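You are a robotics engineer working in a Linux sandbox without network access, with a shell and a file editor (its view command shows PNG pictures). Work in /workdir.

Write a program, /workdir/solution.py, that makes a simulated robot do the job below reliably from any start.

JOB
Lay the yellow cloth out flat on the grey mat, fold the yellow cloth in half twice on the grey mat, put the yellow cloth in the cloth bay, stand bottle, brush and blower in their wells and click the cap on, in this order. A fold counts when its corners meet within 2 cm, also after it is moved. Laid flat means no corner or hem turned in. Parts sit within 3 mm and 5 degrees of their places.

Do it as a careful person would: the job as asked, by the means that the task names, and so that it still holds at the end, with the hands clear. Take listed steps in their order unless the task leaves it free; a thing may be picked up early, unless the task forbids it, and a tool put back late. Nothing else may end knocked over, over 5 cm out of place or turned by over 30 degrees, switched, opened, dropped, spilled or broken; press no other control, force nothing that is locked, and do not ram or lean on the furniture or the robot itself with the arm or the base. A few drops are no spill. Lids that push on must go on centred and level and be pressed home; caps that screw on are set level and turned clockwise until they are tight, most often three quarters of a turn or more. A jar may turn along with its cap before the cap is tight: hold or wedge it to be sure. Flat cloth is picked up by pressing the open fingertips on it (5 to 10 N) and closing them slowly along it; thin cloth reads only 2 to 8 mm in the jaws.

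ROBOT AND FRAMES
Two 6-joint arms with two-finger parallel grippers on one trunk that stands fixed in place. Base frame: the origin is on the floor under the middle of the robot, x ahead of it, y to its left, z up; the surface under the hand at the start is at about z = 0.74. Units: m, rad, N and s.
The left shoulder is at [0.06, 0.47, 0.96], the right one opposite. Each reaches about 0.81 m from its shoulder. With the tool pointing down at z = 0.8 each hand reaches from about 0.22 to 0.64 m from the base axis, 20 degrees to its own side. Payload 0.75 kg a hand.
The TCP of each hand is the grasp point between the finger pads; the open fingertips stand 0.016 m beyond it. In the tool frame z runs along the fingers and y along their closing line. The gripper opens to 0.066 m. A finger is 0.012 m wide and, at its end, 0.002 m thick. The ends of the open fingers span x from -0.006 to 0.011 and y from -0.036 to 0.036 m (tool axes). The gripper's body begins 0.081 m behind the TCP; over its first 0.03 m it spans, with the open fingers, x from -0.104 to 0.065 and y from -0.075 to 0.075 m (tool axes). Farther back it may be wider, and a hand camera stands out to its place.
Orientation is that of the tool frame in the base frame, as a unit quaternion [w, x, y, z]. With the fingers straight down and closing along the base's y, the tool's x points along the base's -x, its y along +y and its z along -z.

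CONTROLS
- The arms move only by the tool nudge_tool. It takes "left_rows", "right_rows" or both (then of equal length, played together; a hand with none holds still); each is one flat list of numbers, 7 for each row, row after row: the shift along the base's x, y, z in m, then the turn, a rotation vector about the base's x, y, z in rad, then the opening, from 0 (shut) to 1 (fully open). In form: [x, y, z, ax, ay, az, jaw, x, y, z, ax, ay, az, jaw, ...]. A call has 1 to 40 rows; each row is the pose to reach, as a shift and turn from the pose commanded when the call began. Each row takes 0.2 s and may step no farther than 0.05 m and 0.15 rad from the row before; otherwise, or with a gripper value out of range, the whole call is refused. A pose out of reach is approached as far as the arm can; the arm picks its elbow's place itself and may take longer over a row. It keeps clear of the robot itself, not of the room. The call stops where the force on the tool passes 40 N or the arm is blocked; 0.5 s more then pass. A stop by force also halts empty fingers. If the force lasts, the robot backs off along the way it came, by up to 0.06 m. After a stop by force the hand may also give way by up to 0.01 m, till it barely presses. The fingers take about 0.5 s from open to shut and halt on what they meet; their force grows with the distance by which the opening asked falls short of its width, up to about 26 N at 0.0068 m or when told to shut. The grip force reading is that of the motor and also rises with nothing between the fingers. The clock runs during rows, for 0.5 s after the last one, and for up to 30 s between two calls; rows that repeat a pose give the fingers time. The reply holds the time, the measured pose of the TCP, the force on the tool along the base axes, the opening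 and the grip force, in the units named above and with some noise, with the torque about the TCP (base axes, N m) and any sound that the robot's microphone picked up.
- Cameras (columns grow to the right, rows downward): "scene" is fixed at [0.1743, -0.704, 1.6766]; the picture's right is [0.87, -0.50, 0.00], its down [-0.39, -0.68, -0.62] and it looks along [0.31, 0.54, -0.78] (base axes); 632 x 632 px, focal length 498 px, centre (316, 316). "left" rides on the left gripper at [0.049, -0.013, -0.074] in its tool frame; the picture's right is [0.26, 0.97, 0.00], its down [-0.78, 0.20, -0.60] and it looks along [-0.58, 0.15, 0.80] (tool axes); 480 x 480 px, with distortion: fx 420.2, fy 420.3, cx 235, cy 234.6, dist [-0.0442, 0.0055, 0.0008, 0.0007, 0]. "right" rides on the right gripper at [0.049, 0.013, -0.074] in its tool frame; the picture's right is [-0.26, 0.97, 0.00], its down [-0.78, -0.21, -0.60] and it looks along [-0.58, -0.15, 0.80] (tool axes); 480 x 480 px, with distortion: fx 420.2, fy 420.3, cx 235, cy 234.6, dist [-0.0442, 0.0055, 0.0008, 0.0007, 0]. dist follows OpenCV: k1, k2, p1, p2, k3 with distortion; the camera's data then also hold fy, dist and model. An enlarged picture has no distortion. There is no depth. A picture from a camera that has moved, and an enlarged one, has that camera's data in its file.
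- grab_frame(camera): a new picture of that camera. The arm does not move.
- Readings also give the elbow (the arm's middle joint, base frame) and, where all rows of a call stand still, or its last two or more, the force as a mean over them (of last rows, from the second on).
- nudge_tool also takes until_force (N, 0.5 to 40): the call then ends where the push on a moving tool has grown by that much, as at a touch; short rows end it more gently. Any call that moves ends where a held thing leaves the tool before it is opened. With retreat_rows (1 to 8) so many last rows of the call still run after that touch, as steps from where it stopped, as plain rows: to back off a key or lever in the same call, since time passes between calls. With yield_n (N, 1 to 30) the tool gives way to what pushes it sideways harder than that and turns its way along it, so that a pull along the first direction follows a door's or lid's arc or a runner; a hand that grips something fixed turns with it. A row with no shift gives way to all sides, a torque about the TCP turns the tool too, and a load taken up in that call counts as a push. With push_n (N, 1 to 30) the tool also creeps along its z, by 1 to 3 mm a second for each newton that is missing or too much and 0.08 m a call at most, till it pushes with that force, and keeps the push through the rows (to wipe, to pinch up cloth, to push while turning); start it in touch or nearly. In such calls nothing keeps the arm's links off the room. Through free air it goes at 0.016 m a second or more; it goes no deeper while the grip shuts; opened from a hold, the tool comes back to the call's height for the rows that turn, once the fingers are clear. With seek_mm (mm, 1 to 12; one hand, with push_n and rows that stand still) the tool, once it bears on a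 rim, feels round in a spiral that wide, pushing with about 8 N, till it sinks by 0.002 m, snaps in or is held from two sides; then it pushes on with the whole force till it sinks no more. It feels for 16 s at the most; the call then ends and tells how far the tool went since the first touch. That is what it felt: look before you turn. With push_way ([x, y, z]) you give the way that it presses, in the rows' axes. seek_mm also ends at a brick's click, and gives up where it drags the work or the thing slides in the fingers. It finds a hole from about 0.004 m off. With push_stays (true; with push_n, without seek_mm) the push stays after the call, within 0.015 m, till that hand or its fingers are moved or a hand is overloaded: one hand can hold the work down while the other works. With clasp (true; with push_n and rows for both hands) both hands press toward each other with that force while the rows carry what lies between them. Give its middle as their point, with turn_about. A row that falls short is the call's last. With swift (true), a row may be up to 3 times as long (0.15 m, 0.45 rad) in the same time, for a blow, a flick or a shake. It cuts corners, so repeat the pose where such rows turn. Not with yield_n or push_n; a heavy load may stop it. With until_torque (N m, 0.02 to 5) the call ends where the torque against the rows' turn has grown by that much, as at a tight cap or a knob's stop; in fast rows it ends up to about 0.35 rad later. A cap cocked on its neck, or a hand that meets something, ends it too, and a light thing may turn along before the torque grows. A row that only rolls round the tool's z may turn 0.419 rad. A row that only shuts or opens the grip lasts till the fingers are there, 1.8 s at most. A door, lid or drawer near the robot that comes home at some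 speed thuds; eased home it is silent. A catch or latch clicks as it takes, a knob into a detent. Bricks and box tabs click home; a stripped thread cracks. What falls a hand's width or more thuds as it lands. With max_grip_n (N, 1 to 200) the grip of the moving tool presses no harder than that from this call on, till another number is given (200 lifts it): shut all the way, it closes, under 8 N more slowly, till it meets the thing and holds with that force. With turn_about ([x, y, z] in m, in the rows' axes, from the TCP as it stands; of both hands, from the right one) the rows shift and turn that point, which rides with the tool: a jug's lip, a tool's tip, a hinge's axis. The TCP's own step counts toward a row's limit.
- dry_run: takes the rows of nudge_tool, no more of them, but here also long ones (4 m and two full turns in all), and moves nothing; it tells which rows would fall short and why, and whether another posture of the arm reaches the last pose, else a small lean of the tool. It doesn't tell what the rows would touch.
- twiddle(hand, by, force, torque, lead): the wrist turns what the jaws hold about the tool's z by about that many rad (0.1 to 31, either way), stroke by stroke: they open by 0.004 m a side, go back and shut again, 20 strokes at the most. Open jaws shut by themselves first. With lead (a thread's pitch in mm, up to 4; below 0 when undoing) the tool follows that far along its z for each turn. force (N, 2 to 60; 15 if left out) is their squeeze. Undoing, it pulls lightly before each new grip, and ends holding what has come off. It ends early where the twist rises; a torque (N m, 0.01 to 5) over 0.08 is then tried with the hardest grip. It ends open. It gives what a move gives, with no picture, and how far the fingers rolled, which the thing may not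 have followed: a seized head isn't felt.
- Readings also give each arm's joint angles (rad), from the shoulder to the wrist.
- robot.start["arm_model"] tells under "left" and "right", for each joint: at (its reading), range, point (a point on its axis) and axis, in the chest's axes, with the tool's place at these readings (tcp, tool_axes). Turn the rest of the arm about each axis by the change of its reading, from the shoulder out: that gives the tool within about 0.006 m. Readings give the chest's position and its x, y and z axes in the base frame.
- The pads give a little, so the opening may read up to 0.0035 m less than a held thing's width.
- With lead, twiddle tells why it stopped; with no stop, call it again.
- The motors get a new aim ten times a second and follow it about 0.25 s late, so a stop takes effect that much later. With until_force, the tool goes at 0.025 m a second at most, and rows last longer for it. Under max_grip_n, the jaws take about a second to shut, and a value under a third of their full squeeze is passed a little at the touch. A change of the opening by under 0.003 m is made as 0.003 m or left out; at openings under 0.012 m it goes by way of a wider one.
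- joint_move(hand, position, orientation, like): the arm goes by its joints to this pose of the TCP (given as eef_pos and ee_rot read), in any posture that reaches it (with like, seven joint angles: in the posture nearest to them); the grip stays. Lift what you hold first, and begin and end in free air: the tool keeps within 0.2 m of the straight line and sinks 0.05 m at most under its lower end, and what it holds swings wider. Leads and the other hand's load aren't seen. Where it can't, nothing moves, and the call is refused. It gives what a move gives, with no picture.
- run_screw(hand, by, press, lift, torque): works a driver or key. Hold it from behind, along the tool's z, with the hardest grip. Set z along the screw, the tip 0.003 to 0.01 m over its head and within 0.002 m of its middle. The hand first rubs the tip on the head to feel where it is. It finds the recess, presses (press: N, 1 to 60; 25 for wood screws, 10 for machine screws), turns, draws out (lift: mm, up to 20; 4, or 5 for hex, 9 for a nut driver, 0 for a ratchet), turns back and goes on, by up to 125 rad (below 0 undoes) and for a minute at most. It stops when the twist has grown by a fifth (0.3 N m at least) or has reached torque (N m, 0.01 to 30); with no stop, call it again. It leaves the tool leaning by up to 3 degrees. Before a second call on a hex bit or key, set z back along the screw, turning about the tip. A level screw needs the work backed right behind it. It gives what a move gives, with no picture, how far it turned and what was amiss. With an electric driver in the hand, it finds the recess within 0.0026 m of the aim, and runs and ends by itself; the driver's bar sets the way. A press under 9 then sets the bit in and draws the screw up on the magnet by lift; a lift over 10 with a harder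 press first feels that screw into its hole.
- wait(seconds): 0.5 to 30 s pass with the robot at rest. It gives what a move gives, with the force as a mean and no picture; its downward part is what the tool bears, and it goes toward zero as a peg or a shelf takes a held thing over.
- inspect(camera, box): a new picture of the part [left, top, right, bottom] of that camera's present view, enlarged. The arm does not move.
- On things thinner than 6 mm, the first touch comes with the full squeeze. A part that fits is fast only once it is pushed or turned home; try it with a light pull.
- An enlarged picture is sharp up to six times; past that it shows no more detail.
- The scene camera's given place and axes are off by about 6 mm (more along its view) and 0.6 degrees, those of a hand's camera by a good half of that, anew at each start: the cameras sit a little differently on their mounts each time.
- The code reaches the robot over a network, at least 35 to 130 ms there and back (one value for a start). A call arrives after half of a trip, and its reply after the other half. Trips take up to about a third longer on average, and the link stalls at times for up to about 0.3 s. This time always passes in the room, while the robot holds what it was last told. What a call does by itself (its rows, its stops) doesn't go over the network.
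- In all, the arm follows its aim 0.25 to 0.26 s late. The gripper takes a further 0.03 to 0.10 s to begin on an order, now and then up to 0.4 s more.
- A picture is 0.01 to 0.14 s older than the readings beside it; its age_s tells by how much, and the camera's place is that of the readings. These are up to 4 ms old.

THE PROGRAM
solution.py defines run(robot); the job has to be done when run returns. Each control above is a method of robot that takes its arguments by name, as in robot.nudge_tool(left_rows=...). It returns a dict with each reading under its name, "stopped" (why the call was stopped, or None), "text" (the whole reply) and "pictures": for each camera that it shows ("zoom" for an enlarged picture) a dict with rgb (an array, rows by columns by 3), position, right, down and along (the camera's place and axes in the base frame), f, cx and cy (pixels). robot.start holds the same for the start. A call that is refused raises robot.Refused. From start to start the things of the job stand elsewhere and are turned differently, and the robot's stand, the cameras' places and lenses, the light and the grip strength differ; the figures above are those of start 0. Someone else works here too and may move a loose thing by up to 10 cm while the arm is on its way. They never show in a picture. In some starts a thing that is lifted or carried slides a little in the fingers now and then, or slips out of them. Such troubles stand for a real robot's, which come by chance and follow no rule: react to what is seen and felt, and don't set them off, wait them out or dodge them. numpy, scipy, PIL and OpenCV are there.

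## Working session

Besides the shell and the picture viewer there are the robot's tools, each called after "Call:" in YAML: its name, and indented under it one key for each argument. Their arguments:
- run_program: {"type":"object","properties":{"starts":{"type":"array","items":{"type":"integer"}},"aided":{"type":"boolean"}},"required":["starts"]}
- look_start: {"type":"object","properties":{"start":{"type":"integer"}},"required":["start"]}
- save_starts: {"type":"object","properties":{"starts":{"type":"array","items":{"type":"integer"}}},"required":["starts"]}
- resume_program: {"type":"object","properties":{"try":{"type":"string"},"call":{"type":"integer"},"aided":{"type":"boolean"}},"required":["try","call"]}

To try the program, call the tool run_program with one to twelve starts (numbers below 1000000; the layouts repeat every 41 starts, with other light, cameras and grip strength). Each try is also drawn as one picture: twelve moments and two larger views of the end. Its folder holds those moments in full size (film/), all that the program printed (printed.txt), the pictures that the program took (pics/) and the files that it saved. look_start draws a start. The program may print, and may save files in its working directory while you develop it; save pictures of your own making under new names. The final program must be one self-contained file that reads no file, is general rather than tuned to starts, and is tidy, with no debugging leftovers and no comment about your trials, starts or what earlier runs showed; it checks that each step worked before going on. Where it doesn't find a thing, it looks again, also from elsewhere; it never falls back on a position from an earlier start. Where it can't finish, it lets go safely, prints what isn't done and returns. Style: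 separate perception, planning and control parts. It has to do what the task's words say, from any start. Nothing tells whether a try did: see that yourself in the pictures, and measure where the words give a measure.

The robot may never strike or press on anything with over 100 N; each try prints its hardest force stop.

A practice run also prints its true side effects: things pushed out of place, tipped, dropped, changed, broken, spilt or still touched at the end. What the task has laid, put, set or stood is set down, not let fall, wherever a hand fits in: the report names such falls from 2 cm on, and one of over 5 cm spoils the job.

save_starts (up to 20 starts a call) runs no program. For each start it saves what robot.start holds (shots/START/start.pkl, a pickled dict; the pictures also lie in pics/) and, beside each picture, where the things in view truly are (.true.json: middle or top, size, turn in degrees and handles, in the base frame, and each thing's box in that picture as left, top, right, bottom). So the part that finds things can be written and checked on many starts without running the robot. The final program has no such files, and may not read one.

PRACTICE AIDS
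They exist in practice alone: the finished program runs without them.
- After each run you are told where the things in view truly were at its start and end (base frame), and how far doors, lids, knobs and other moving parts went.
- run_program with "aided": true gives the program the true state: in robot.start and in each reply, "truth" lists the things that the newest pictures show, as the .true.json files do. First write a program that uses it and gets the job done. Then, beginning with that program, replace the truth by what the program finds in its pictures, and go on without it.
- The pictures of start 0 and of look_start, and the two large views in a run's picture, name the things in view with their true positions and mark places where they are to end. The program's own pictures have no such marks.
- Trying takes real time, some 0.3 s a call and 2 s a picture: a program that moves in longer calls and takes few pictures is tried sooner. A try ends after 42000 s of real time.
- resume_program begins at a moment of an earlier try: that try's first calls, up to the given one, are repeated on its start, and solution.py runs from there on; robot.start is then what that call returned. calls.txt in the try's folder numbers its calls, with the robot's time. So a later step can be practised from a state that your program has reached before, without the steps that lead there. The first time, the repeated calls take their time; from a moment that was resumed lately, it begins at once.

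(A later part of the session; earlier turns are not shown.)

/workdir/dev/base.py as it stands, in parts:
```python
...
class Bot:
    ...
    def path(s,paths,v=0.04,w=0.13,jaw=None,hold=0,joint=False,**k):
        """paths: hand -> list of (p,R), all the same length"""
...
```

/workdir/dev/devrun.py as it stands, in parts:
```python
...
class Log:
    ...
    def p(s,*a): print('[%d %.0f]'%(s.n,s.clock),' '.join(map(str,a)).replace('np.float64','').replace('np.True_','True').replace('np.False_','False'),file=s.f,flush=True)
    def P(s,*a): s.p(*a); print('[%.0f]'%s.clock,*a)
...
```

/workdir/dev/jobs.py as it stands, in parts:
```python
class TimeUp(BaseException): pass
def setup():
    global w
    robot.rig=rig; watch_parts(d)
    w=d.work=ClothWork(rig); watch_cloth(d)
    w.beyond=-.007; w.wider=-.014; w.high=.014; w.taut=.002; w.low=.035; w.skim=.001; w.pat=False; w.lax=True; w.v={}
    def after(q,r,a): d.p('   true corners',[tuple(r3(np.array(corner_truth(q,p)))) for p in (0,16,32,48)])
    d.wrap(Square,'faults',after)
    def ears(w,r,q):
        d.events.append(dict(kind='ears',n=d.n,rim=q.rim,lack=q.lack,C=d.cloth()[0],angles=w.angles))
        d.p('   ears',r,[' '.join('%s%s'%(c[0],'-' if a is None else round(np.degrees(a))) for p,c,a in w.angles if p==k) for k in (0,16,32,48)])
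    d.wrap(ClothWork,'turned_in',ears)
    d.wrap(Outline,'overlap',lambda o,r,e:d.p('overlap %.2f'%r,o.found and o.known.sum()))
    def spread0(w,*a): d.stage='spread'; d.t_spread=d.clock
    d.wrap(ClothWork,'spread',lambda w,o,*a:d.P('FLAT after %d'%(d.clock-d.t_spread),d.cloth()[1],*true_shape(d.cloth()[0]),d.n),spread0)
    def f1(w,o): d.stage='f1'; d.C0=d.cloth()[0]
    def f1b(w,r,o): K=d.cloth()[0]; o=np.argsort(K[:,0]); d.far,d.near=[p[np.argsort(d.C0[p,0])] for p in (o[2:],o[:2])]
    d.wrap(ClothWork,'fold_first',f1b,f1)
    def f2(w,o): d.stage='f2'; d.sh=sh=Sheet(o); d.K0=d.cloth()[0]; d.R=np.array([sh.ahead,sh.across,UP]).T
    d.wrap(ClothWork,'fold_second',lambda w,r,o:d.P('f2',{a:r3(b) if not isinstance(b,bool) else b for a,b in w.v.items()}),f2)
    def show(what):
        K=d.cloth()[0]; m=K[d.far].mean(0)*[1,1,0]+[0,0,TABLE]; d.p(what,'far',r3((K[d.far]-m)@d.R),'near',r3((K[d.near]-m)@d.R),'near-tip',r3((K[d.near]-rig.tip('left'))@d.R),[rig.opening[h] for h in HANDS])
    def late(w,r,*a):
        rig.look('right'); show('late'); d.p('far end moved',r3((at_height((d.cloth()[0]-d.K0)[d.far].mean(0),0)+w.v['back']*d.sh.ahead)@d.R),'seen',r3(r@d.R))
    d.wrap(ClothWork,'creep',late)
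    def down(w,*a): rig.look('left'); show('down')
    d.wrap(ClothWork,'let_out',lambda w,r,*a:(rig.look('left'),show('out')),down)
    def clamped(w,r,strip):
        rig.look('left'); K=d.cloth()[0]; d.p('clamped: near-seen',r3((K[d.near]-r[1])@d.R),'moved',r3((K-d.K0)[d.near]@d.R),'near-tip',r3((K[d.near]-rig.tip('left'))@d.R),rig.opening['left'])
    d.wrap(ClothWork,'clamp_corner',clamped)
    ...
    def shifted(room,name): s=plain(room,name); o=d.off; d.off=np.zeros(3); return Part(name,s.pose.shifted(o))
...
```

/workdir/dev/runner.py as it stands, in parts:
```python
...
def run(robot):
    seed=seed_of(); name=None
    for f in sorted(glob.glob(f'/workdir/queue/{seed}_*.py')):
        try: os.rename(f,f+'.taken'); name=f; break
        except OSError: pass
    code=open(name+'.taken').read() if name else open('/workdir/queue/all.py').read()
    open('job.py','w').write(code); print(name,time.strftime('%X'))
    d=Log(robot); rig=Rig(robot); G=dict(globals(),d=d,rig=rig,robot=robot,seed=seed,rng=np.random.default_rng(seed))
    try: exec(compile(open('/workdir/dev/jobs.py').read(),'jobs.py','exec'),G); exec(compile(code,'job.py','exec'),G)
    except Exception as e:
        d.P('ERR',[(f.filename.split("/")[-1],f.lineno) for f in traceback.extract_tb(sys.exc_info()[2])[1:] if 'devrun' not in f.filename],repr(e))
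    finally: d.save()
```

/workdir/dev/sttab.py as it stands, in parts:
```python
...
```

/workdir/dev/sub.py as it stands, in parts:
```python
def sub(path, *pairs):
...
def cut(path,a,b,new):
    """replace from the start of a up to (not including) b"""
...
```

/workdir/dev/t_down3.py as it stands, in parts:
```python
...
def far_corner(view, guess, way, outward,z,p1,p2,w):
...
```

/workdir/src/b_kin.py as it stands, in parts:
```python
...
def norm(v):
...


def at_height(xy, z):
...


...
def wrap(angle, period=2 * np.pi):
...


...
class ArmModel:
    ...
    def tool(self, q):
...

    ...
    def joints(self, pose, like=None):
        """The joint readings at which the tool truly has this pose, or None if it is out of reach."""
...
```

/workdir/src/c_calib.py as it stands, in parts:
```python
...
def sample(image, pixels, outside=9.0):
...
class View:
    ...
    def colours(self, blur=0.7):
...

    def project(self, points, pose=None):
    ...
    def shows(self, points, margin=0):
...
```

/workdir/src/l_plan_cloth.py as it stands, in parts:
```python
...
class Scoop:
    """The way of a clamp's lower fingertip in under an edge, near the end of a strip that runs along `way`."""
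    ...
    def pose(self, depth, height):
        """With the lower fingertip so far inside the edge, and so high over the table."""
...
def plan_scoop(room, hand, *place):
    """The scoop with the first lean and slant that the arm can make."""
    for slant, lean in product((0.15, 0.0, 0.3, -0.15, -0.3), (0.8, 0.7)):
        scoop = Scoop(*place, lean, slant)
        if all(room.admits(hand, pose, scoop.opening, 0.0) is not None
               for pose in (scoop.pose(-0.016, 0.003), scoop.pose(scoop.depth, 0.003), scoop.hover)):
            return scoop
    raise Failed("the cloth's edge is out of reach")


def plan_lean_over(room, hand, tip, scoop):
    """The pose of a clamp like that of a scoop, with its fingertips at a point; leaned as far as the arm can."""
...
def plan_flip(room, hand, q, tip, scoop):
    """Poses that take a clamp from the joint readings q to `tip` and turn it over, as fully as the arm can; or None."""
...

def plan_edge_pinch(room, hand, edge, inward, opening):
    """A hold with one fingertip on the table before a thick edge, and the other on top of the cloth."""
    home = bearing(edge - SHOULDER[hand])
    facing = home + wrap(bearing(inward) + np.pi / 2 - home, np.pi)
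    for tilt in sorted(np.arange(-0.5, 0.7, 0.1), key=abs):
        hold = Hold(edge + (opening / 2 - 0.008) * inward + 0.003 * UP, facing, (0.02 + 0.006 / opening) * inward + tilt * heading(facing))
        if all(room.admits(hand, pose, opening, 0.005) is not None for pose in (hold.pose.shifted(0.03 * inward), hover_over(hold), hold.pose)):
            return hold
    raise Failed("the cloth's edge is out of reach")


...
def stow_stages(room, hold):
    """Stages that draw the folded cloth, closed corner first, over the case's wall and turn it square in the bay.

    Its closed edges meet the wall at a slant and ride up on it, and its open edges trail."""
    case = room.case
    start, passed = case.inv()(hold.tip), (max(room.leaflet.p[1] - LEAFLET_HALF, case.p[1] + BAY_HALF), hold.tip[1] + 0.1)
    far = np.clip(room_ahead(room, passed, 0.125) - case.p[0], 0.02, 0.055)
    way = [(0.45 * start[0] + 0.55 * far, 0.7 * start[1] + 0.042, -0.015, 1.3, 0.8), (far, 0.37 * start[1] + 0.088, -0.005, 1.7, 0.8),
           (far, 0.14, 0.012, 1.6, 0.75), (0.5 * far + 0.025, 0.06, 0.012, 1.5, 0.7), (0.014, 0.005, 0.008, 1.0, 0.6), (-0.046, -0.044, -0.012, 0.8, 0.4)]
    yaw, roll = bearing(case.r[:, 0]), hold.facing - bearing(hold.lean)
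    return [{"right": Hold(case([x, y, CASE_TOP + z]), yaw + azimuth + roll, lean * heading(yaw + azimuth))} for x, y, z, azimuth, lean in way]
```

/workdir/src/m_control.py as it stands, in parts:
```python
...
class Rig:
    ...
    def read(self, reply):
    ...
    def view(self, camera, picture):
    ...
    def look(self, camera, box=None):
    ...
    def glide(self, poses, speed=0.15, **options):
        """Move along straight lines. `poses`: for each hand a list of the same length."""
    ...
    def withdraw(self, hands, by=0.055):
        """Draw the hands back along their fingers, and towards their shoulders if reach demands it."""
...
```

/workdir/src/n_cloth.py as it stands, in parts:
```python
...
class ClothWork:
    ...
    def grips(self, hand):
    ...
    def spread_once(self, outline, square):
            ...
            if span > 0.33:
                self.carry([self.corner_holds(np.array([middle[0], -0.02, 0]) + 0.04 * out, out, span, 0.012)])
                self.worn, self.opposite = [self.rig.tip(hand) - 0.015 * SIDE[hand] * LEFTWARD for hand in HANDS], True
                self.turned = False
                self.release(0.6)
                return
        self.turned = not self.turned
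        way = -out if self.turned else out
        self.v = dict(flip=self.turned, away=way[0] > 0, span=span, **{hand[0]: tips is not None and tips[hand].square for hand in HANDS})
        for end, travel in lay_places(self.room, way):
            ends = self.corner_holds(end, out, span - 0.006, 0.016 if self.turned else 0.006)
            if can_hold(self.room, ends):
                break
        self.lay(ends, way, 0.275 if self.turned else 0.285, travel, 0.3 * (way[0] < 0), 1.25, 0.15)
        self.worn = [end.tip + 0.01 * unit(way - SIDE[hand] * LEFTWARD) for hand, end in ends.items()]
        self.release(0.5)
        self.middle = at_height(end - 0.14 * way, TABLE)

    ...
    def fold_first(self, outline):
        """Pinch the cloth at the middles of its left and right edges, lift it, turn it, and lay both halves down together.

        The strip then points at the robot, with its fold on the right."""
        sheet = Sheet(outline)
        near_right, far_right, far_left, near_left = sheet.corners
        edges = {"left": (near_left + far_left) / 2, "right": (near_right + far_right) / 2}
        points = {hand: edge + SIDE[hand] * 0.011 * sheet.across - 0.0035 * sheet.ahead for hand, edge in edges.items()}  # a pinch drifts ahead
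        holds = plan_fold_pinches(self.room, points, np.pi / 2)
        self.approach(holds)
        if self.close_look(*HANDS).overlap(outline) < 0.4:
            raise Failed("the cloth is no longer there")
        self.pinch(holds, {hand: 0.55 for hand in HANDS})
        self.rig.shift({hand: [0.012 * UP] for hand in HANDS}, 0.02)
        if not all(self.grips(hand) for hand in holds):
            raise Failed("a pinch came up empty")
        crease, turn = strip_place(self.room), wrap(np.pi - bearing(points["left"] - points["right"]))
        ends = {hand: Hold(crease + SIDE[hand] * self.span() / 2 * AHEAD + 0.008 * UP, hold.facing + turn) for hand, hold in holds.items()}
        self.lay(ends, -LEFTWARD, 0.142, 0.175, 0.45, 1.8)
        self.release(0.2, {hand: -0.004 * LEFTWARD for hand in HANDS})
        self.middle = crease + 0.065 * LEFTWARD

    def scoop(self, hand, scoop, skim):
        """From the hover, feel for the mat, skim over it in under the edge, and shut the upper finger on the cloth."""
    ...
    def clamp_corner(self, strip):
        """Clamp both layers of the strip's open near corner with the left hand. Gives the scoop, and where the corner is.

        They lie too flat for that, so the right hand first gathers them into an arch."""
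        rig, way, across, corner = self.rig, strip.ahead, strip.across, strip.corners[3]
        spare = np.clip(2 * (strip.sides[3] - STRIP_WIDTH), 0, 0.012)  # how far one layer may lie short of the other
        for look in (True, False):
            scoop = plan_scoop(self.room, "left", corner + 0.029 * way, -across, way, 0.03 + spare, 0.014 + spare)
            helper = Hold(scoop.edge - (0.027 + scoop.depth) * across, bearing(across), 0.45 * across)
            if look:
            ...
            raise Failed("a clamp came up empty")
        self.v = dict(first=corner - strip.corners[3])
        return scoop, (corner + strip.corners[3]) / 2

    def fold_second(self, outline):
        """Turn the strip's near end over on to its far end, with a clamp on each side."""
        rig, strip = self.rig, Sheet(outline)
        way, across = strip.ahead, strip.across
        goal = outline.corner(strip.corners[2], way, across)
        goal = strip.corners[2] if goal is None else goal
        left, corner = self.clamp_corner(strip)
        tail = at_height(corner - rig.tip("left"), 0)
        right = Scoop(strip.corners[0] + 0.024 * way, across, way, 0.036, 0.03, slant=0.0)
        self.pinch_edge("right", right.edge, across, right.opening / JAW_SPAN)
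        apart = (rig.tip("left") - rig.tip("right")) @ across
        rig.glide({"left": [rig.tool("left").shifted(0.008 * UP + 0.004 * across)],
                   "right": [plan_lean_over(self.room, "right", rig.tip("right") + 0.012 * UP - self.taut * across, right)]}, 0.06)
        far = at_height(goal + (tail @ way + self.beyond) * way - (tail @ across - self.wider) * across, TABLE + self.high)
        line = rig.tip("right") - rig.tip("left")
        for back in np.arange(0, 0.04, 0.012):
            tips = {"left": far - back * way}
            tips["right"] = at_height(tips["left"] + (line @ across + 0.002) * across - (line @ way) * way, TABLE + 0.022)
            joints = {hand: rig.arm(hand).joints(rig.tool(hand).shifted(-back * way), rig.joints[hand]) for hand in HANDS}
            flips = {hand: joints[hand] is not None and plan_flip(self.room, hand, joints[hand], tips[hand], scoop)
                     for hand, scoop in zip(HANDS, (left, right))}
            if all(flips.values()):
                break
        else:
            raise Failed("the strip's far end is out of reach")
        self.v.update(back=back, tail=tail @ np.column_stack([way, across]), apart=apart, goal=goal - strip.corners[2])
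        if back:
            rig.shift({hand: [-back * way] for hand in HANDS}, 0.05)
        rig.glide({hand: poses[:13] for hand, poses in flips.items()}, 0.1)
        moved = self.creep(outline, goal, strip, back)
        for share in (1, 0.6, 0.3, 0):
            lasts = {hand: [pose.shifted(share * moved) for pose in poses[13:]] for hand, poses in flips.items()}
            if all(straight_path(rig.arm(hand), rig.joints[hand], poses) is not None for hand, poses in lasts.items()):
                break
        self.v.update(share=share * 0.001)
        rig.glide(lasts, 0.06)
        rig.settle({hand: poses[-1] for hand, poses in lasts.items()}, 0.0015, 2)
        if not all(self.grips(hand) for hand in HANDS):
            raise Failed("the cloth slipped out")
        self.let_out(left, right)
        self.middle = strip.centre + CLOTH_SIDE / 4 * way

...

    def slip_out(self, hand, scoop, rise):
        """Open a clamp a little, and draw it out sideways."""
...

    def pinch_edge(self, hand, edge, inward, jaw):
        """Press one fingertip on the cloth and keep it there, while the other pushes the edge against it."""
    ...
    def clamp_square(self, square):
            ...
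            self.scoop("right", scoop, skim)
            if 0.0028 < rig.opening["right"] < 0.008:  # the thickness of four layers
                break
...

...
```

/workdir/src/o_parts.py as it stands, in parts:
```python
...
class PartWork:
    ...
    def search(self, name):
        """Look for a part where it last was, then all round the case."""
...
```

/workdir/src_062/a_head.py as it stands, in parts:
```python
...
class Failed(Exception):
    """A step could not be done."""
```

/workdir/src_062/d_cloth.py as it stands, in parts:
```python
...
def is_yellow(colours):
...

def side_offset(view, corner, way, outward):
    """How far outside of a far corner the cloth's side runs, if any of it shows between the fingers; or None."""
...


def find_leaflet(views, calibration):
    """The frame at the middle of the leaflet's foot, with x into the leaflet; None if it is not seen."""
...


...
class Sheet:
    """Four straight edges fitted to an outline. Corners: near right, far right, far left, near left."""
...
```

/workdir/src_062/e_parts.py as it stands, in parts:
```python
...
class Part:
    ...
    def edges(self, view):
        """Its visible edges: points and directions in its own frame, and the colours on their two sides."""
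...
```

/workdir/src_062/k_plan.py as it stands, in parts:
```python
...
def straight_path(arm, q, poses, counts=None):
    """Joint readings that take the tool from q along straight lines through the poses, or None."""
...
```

View /tmp/a.png

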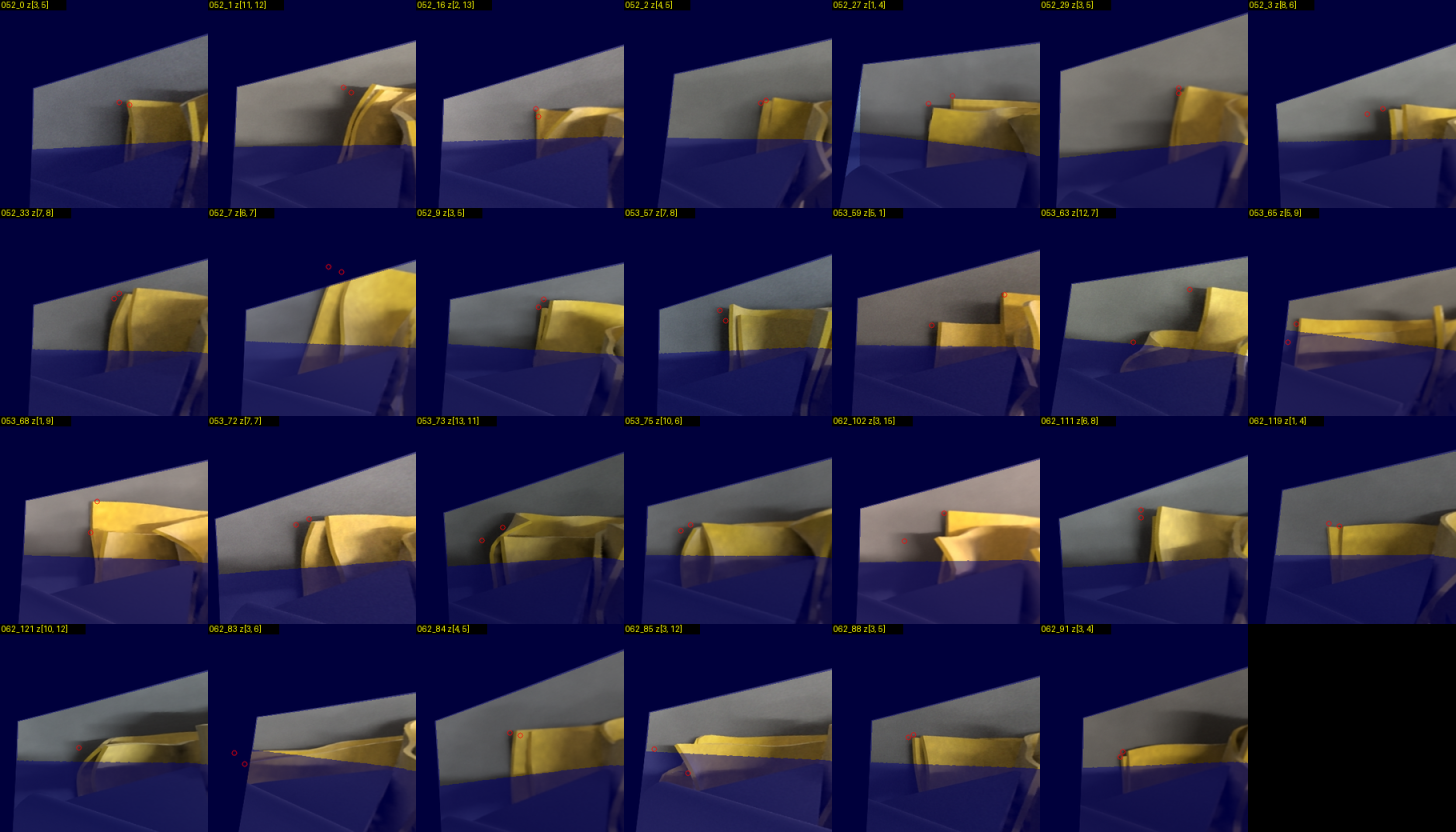

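```bash
cd /workdir; python - <<'E'
import sys; sys.path.insert(0,'dev')
from sub import *
cut('src/d_cloth.py','def side_offset','def find_leaflet','''def far_corner(view, guess, way, outward):
    """The strip's far corner near a guess, as a hand sees it past the cloth that it holds; or None."""
    along, out = np.meshgrid(np.arange(-0.03, 0.03, 0.001), np.arange(-0.02, 0.04, 0.001))
    ground = at_height(guess + along[..., None] * way + out[..., None] * outward, TABLE + 0.005)
    cloth = ndimage.binary_opening(is_yellow(sample(view.colours(), view.project(ground))) & view.shows(ground, 2))
    if cloth.sum() < 30:
        return None
    side = np.percentile(np.where(cloth, out, -1).max(0)[cloth.any(0)], 70)
    cloth &= out > side - 0.02
    return guess + side * outward + np.median(np.where(cloth, along, -1).max(1)[cloth.any(1)]) * way


''')
cut('src/n_cloth.py','    def fold_second(self, outline):','    def slip_out','''    def fold_second(self, outline):
        """Turn the strip's near end over on to its far end, with a clamp on each side."""
        rig, strip = self.rig, Sheet(outline)
        way, across = strip.ahead, strip.across
        left = self.clamp_corner(strip)
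        right = Scoop(strip.corners[0] + 0.024 * way, across, way, 0.036, 0.03, slant=0.0)
        self.pinch_edge("right", right.edge, across, right.opening / JAW_SPAN)
        rig.glide({"left": [rig.tool("left").shifted(0.008 * UP + 0.004 * across)],
                   "right": [plan_lean_over(self.room, "right", rig.tip("right") + 0.012 * UP - 0.002 * across, right)]}, 0.06)
        overhang = 0.024 * way + (0.011 + left.depth / 2) * across  # of the held corners beyond the left fingertips, in the end
        back, flips = plan_flips(self.room, rig.joints, {"left": left, "right": right}, strip.corners[2] - 0.008 * way - overhang)
        if back:
            rig.shift({hand: [-back * way] for hand in HANDS}, 0.05)
        rig.glide({hand: poses[:13] for hand, poses in flips.items()}, 0.1)
        rig.glide({hand: [pose.shifted(0.005 * (UP - way)) for pose in poses[13:]] for hand, poses in flips.items()}, 0.06)
        self.meet_corner({hand: poses[-1] for hand, poses in flips.items()}, overhang, strip)
        if not all(self.grips(hand) for hand in HANDS):
            raise Failed("the cloth slipped out")
        self.let_out(left, right)
        self.middle = strip.centre + CLOTH_SIDE / 4 * way

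    def meet_corner(self, poses, overhang, strip):
        """Shift both hands from about these poses, until the left one is seen to hold its corners over the far ones."""
        rig, planned, shift = self.rig, poses["left"](TIP), LEVEL
        for step in range(4):
            corner = far_corner(rig.look("left"), rig.tip("left") + overhang, strip.ahead, strip.across)
            miss = -0.015 * strip.ahead if corner is None else at_height(corner - overhang - rig.tip("left"), 0)
            if step and norm(miss) < 0.003:
                break
            wanted = at_height(rig.tip("left") + miss - planned, 0)
            wanted *= min(1.0, 0.04 / (norm(wanted) + 1e-9))
            shift = next((by for by in np.linspace(wanted, shift, 4) if all(
                straight_path(rig.arm(hand), rig.joints[hand], [pose.shifted(by)]) is not None for hand, pose in poses.items())), shift)
            rig.glide({hand: [pose.shifted(shift)] for hand, pose in poses.items()}, 0.04, hold=1)

    def let_out(self, left, right):
        """Let the folded side go first, then the corners."""
        self.slip_out("right", right, 0.022)
        self.slip_out("left", left, 0.004)
        self.rig.shift({hand: [0.028 * UP + share * left.inward for share in (0, -0.01, -0.02)] for hand in HANDS}, 0.06)
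        self.rig.withdraw(HANDS, 0.03)

''')
sub('src/n_cloth.py',
('''        self.v = dict(first=corner - strip.corners[3])
        return scoop, (corner + strip.corners[3]) / 2
''','''        return scoop
'''),
('Gives the scoop, and where the corner is.','Gives the scoop.'),
('''        self.v = dict(flip=self.turned, away=way[0] > 0, span=span, **{hand[0]: tips is not None and tips[hand].square for hand in HANDS})
''',''),
('''        points = {hand: edge + SIDE[hand] * 0.011 * sheet.across - 0.0035 * sheet.ahead for hand, edge in edges.items()}  # a pinch drifts ahead
''','''        drift = {"left": 0.001, "right": 0.0055}  # of a pinch, ahead
        points = {hand: edge + SIDE[hand] * 0.011 * sheet.across - drift[hand] * sheet.ahead for hand, edge in edges.items()}
'''),
('if 0.0028 < rig.opening["right"] < 0.008:','if 0.0028 < rig.opening["right"] < 0.011:'))
sub('src/l_plan_cloth.py',
('''def plan_edge_pinch(''','''def plan_flips(room, joints, scoops, goal):
    """Poses that turn both clamps over, the left one to a goal; and how far the strip must first be drawn back for that."""
    arms, way, across = room.calibration.arm, scoops["right"].way, scoops["right"].inward
    tools = {hand: arms[hand].tool(joints[hand]) for hand in HANDS}
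    line = tools["right"](TIP) - tools["left"](TIP)
    tips = {"left": at_height(goal, TABLE + 0.014),
            "right": at_height(goal + (line @ across + 0.002) * across - (line @ way) * way, TABLE + 0.022)}
    for back in np.arange(0, 0.04, 0.012):
        starts = {hand: arms[hand].joints(tools[hand].shifted(-back * way), joints[hand]) for hand in HANDS}
        flips = {hand: q is not None and plan_flip(room, hand, q, tips[hand] - back * way, scoops[hand]) for hand, q in starts.items()}
        if all(flips.values()):
            return back, flips
    raise Failed("the strip's far end is out of reach")


def plan_edge_pinch('''),
('(0.014, 0.005, 0.008, 1.0, 0.6), (-0.046, -0.044, -0.012, 0.8, 0.4)]','(0.012, 0.001, 0.008, 1.0, 0.6), (-0.051, -0.052, -0.012, 0.8, 0.4)]'))
sub('dev/jobs.py',
("    w.beyond=-.007; w.wider=-.014; w.high=.014; w.taut=.002; w.low=.035; w.skim=.001; w.pat=False; w.lax=True; w.v={}\n","    w.lax=True; w.v={}\n"),
("d.wrap(ClothWork,'fold_second',lambda w,r,o:d.P('f2',{a:r3(b) if not isinstance(b,bool) else b for a,b in w.v.items()}),f2)","d.wrap(ClothWork,'fold_second',None,f2)"),
("""    def late(w,r,*a):
        rig.look('right'); show('late'); d.p('far end moved',r3((at_height((d.cloth()[0]-d.K0)[d.far].mean(0),0)+w.v['back']*d.sh.ahead)@d.R),'seen',r3(r@d.R))
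    d.wrap(ClothWork,'creep',late)
""","""    plain=lib.far_corner
    def far(view,guess,*a):
        c=plain(view,guess,*a); K=d.cloth()[0]; d.p('meet: miss',None if c is None else r3(((c-guess)@d.R)[:2]),'true',r3(((K[d.far].mean(0)-guess)@d.R)[:2]),'near-far',r3((K[d.near].mean(0)-K[d.far].mean(0))@d.R),'z',r3(rig.tip('left')[2]-TABLE)); return c
    lib.far_corner=far
"""),
("d.p('clamped: near-seen',r3((K[d.near]-r[1])@d.R),'moved'","d.p('clamped: depth',r3(r.depth),'moved'"))
E
cat dev/t_reach.py | head -60; python dev/sttab.py 062 2>&1 | head -20; grep -h "BAY" runs/062_*/log.txt | cut -c1-150
```

```text
import sys,time,traceback; sys.path.insert(0,'/workdir/dev')
from mock import *
BAYS=[(.473,-.47),(.423,-.42),(.423,-.52),(.473,-.52),(.473,-.42),(.473,-.37)]
LEAF=[(.26,0,0),(.17,.01,6),(.2,.11,-19),(.185,-.1,15)]
def setup(bay,leaf):
    m=Mock(0); rig=m.rig=Rig(m); cal=rig.calibration=Calibration([bay[0]+.012,bay[1]+.35,0],[*bay,0]); room=rig.room=Room(cal); room.pushed_case=cal.case
    room.leaflet,room.leaflet_half=cal.mat@Pose([leaf[0],leaf[1],0],rot_z(np.radians(leaf[2]))),LEAFLET_HALF+.02
    w=ClothWork(rig); w.beyond=-.007; w.wider=-.014; w.high=.014; w.taut=.002; w.low=.035; w.skim=.001
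    return m,rig,room,w
def rect(c,a,b,yaw=0): return c+np.array([[-a,-b,0],[a,-b,0],[a,b,0],[-a,b,0]])/2@rot_z(yaw).T
def attempt(name,f,m,w):
    t,c=m.t,time.process_time()
    try: f(); r='%s %.0f/%.1f'%(name,m.t-t,time.process_time()-c)
    except Failed as e:
        r='**%s: %s @%s**'%(name,e,[x.name for x in traceback.extract_tb(sys.exc_info()[2])[-3:]]); w.held={}; m.held={}; m.q={h:resting_joints(w.room,h) for h in HANDS}; w.rig.read(m.reply())
    return r
if __name__=='__main__':
  for bay in [BAYS[int(k)] for k in sys.argv[1]]:
    for leaf in [LEAF[int(k)] for k in sys.argv[2]]:
        m,rig,room,w=setup(bay,leaf); out=[]; S=CLOTH_SIDE
        def put(P): m.poly=P; w.middle=P.mean(0); return w.outline()
        o=put(rect(cloth_place(room,-1)-.02*AHEAD,S,S,.05)); q=Square(o)
        w.turned=False; out.append(attempt('flip',lambda:w.spread_once(o,q),m,w)); out.append(np.round(w.worn[0][:2],3) if w.worn else None)
        o=put(rect(w.middle+.01*AHEAD,S,S,.02)); q=Square(o); out.append(attempt('lay',lambda:w.spread_once(o,q),m,w))
        o=put(rect(cloth_place(room,-1)-.02*AHEAD,S,S,.05)); q=Square(o); q.lack[::16]=.03
        out.append(attempt('draw+',lambda:w.draw(o,q,draw_goal(room,q,1,.04)),m,w))
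        o=put(rect(cloth_place(room,1),S,S)); q=Square(o); q.lack[::16]=.03
        miss=''
        for sk in (.03,-.03): q.skew=sk; out.append(attempt('un',lambda:w.unskew(o,q,2*sk),m,w))
        rl=w.release; w.release=lambda *a:(out.append([np.round(h.lean[:2],2) for h in w.holds().values()]),rl(*a)); out.append(attempt('f1',lambda:w.fold_first(o),m,w)); w.release=rl
        o=put(rect(strip_place(room)+.07*LEFTWARD,S,STRIP_WIDTH)); out.append(attempt('f2',lambda:w.fold_second(o),m,w)); out.append({k:w.v.get(k) for k in ('back','share')})
        o=put(rect(strip_place(room)+.07*LEFTWARD+.078*AHEAD,.155,STRIP_WIDTH)); out.append(attempt('st',lambda:w.stow(o),m,w))
        o=put(rect(room.case.p,.155,STRIP_WIDTH)); out.append(attempt('back',lambda:w.take_back(o),m,w))
        print(bay,leaf,np.round([cloth_place(room,-1)[0],cloth_place(room,1)[0],strip_place(room)[0]],3),*out,flush=True)
102 21 -> 20 [[-10, 17, 7], [-6, 1, 20], [-4, 11, 13]] clamp [[0, -1], [-2, -2], [3, -4]] carry [[2, -14], [3, -15], [7, -17]] end [[-8, 2, 8], [-5, -16, 12], [7, -10, 10]]
111 13 -> 21 [[3, 0, 2], [2, -7, 9], [-1, 5, 4]] clamp [[0, 0], [-4, 0], [3, -6]] carry [[2, -6], [8, -12], [9, -13]] end [[5, -6, -1], [6, -19, 3], [11, -14, -1]]
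119 16 -> 15 [[0, -5, 2], [3, -6, 14], [5, 2, 5]] clamp [[0, 1], [-2, -2], [0, -2]] carry [[0, -2], [0, -4], [1, -8]] end [[0, -6, 2], [1, -12, 9], [6, -9, 5]]
121 17 -> 31 [[0, 0, 2], [12, -11, -1], [10, -2, 1]] clamp [[0, -1], [-2, -8], [10, -10]] carry [[-1, -4], [2, -1], [3, -6]] end [[-1, -5, -3], [12, -20, 2], [23, -18, 10]]
83 38 -> 49 [[-3, -4, 3], [12, -33, 14], [10, -23, 11]] clamp [[1, 0], [-1, 1], [5, -3]] carry [[3, -1], [7, -11], [12, -14]] end [[0, -5, 4], [18, -42, 11], [27, -39, 8]]
84 17 -> 10 [[-1, -4, 2], [5, -7, 14], [0, 6, 4]] clamp [[0, 0], [-1, -2], [0, -2]] carry [[1, 0], [-3, 1], [3, -6]] end [[0, -4, 2], [1, -8, 6], [3, -2, 5]]
85 35 -> 51 [[10, 13, 8], [28, -17, 5], [21, -4, 9]] clamp [[-1, 0], [1, 3], [0, 1]] carry [[-2, -8], [10, -4], [26, -14]] end [[7, 5, 6], [38, -18, 2], [47, -17, -7]]
88 18 -> 34 [[1, -2, 2], [7, -8, 14], [0, -2, 9]] clamp [[0, 0], [-5, -1], [1, -2]] carry [[11, -7], [17, -18], [19, -18]] end [[12, -9, -16], [19, -27, -6], [20, -22, -12]]
91 29 -> 32 [[2, -1, 1], [17, -20, 12], [4, 0, 6]] clamp [[0, -1], [0, -1], [2, -2]] carry [[-3, -7], [0, -5], [4, -9]] end [[-1, -9, 0], [17, -26, 8], [10, -11, 1]]
[255 413] BAY max 20 [62, 82, 762] outline [-89, -79] [77, 89] excess 14 255
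[274 450] BAY max 21 [80, 84, 758] outline [-84, -74] [85, 97] excess 17 274
[248 417] BAY max 15 [75, 79, 757] outline [-75, -80] [81, 84] excess 14 248
[313 492] BAY max 31 [84, 70, 763] outline [-69, -89] [109, 83] excess 26 313
[270 413] BAY max 49 [77, 67, 760] outline [-76, -100] [93, 88] excess 46 270
[335 462] BAY max 10 [79, 81, 756] outline [-79, -72] [82, 88] excess 5 335
[263 410] BAY max 51 [67, 74, 761] outline [-78, -90] [90, 93] excess 41 263
[270 394] BAY max 34 [74, 84, 762] outline [-78, -80] [84, 103] excess 32 270
[306 465] BAY max 32 [64, 82, 759] outline [-86, -81] [84, 91] excess 15 306
```

```bash
cd /workdir; python - <<'E'
import glob,re,collections
R=collections.defaultdict(list)
for f in sorted(glob.glob('runs/*/printed.txt')):
    t=open(f).read(); m=re.search(r'real (\d+)',t); d=f.split('/')[1]
    try: c=float(open(f.replace('printed','calls')).read().strip().split('\n')[-1].split()[1])
    except Exception: continue
    if m: R[d[:3]].append((c,int(m.group(1))))
for k,v in R.items():
    if int(k)>40: print(k,len(v),' '.join('%d:%.1f'%(c,r/c) for c,r in sorted(v)))
E
```

```text
041 1 215:0.8
042 1 213:1.4
043 1 216:2.0
044 12 59:2.2 60:2.3 60:2.2 60:2.3 60:2.3 61:2.2 61:2.3 62:2.2 63:2.2 63:2.2 64:2.3 67:2.2
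045 12 138:2.7 253:2.5 255:2.6 269:2.6 276:2.5 280:2.6 303:2.6 314:2.5 315:2.6 319:2.5 326:2.6 556:2.7
046 12 196:3.7 220:3.3 231:3.6 236:3.6 242:3.2 250:3.7 254:3.6 270:3.3 277:3.3 283:3.3 333:3.8 409:4.2
047 12 409:7.0 430:6.7 435:6.7 436:7.5 436:5.5 447:6.9 460:6.6 465:7.7 475:7.5 536:6.1 576:6.5 583:6.2
048 12 280:6.5 386:6.2 401:6.8 407:5.7 411:6.1 412:5.8 416:6.3 429:6.6 433:5.6 438:5.9 514:5.8 557:5.6
049 12 444:6.7 444:5.9 449:7.2 464:6.6 485:6.3 513:6.6 524:6.4 563:6.9 567:7.5 576:6.7 589:6.8 595:6.5
050 1 339:3.4
051 12 369:8.2 419:7.3 425:7.3 437:7.4 454:7.3 462:7.8 480:7.6 483:7.0 493:7.4 522:6.7 529:7.6 652:6.0
052 12 484:7.5 608:5.8 619:5.7 744:5.4 827:5.6 860:7.1 860:7.3 860:7.8 861:7.5 865:7.1 866:6.9 866:7.2
053 12 574:6.6 612:6.7 620:7.2 620:6.5 620:6.6 621:7.3 621:7.5 621:6.5 621:7.3 622:6.3 622:7.2 623:7.4
055 1 493:1.3
056 1 472:1.0
057 1 457:0.2
058 1 481:0.8
059 1 468:0.5
060 1 469:0.7
061 1 472:0.6
062 11 569:5.4 640:5.4 640:7.1 640:5.0 640:5.6 640:6.9 640:5.4 641:7.0 642:6.6 644:6.2 646:5.8
066 8 185:3.3 190:3.1 190:3.2 191:3.2 191:3.2 191:3.2 191:3.3 191:3.3
```

```bash
cd /workdir; ls; wc -l src/*.py dev/*.py | tail -50; cat queue/all.py; ls queue
```

```text
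dev
pics
queue
runs
shots
solution.py
src
src_048
src_049
src_051
src_052
src_053
src_062
start0
     8 dev/onmat.py
    14 dev/pdata.py
     6 dev/pics.py
    14 dev/runner.py
     8 dev/seq.py
    29 dev/sheet.py
    11 dev/shots.py
     5 dev/show.py
    20 dev/story.py
    14 dev/stow.py
    14 dev/sttab.py
     9 dev/sub.py
    17 dev/summ.py
    14 dev/swing.py
    16 dev/t_c.py
    17 dev/t_cal.py
    23 dev/t_cloth.py
    18 dev/t_down.py
    21 dev/t_down2.py
    19 dev/t_down3.py
    10 dev/t_down4.py
    19 dev/t_f1.py
     8 dev/t_f2.py
    12 dev/t_find.py
    57 dev/t_fing.py
    16 dev/t_first.py
    20 dev/t_fit.py
    11 dev/t_fix.py
    43 dev/t_geo.py
    23 dev/t_hand.py
    14 dev/t_hand2.py
    18 dev/t_hand3.py
    23 dev/t_kin.py
    46 dev/t_kin2.py
    28 dev/t_kin3.py
    14 dev/t_lay.py
    22 dev/t_p2.py
    26 dev/t_parts.py
    29 dev/t_pplan.py
    34 dev/t_reach.py
    19 dev/t_rel.py
    23 dev/t_sag.py
    24 dev/t_servo.py
    13 dev/t_sits.py
    19 dev/t_skew.py
    12 dev/t_sq.py
    20 dev/t_st.py
    19 dev/vis.py
    10 dev/way.py
  5341 total
begin(190)
watch_seek(.003)
parts_only()
all.py
```

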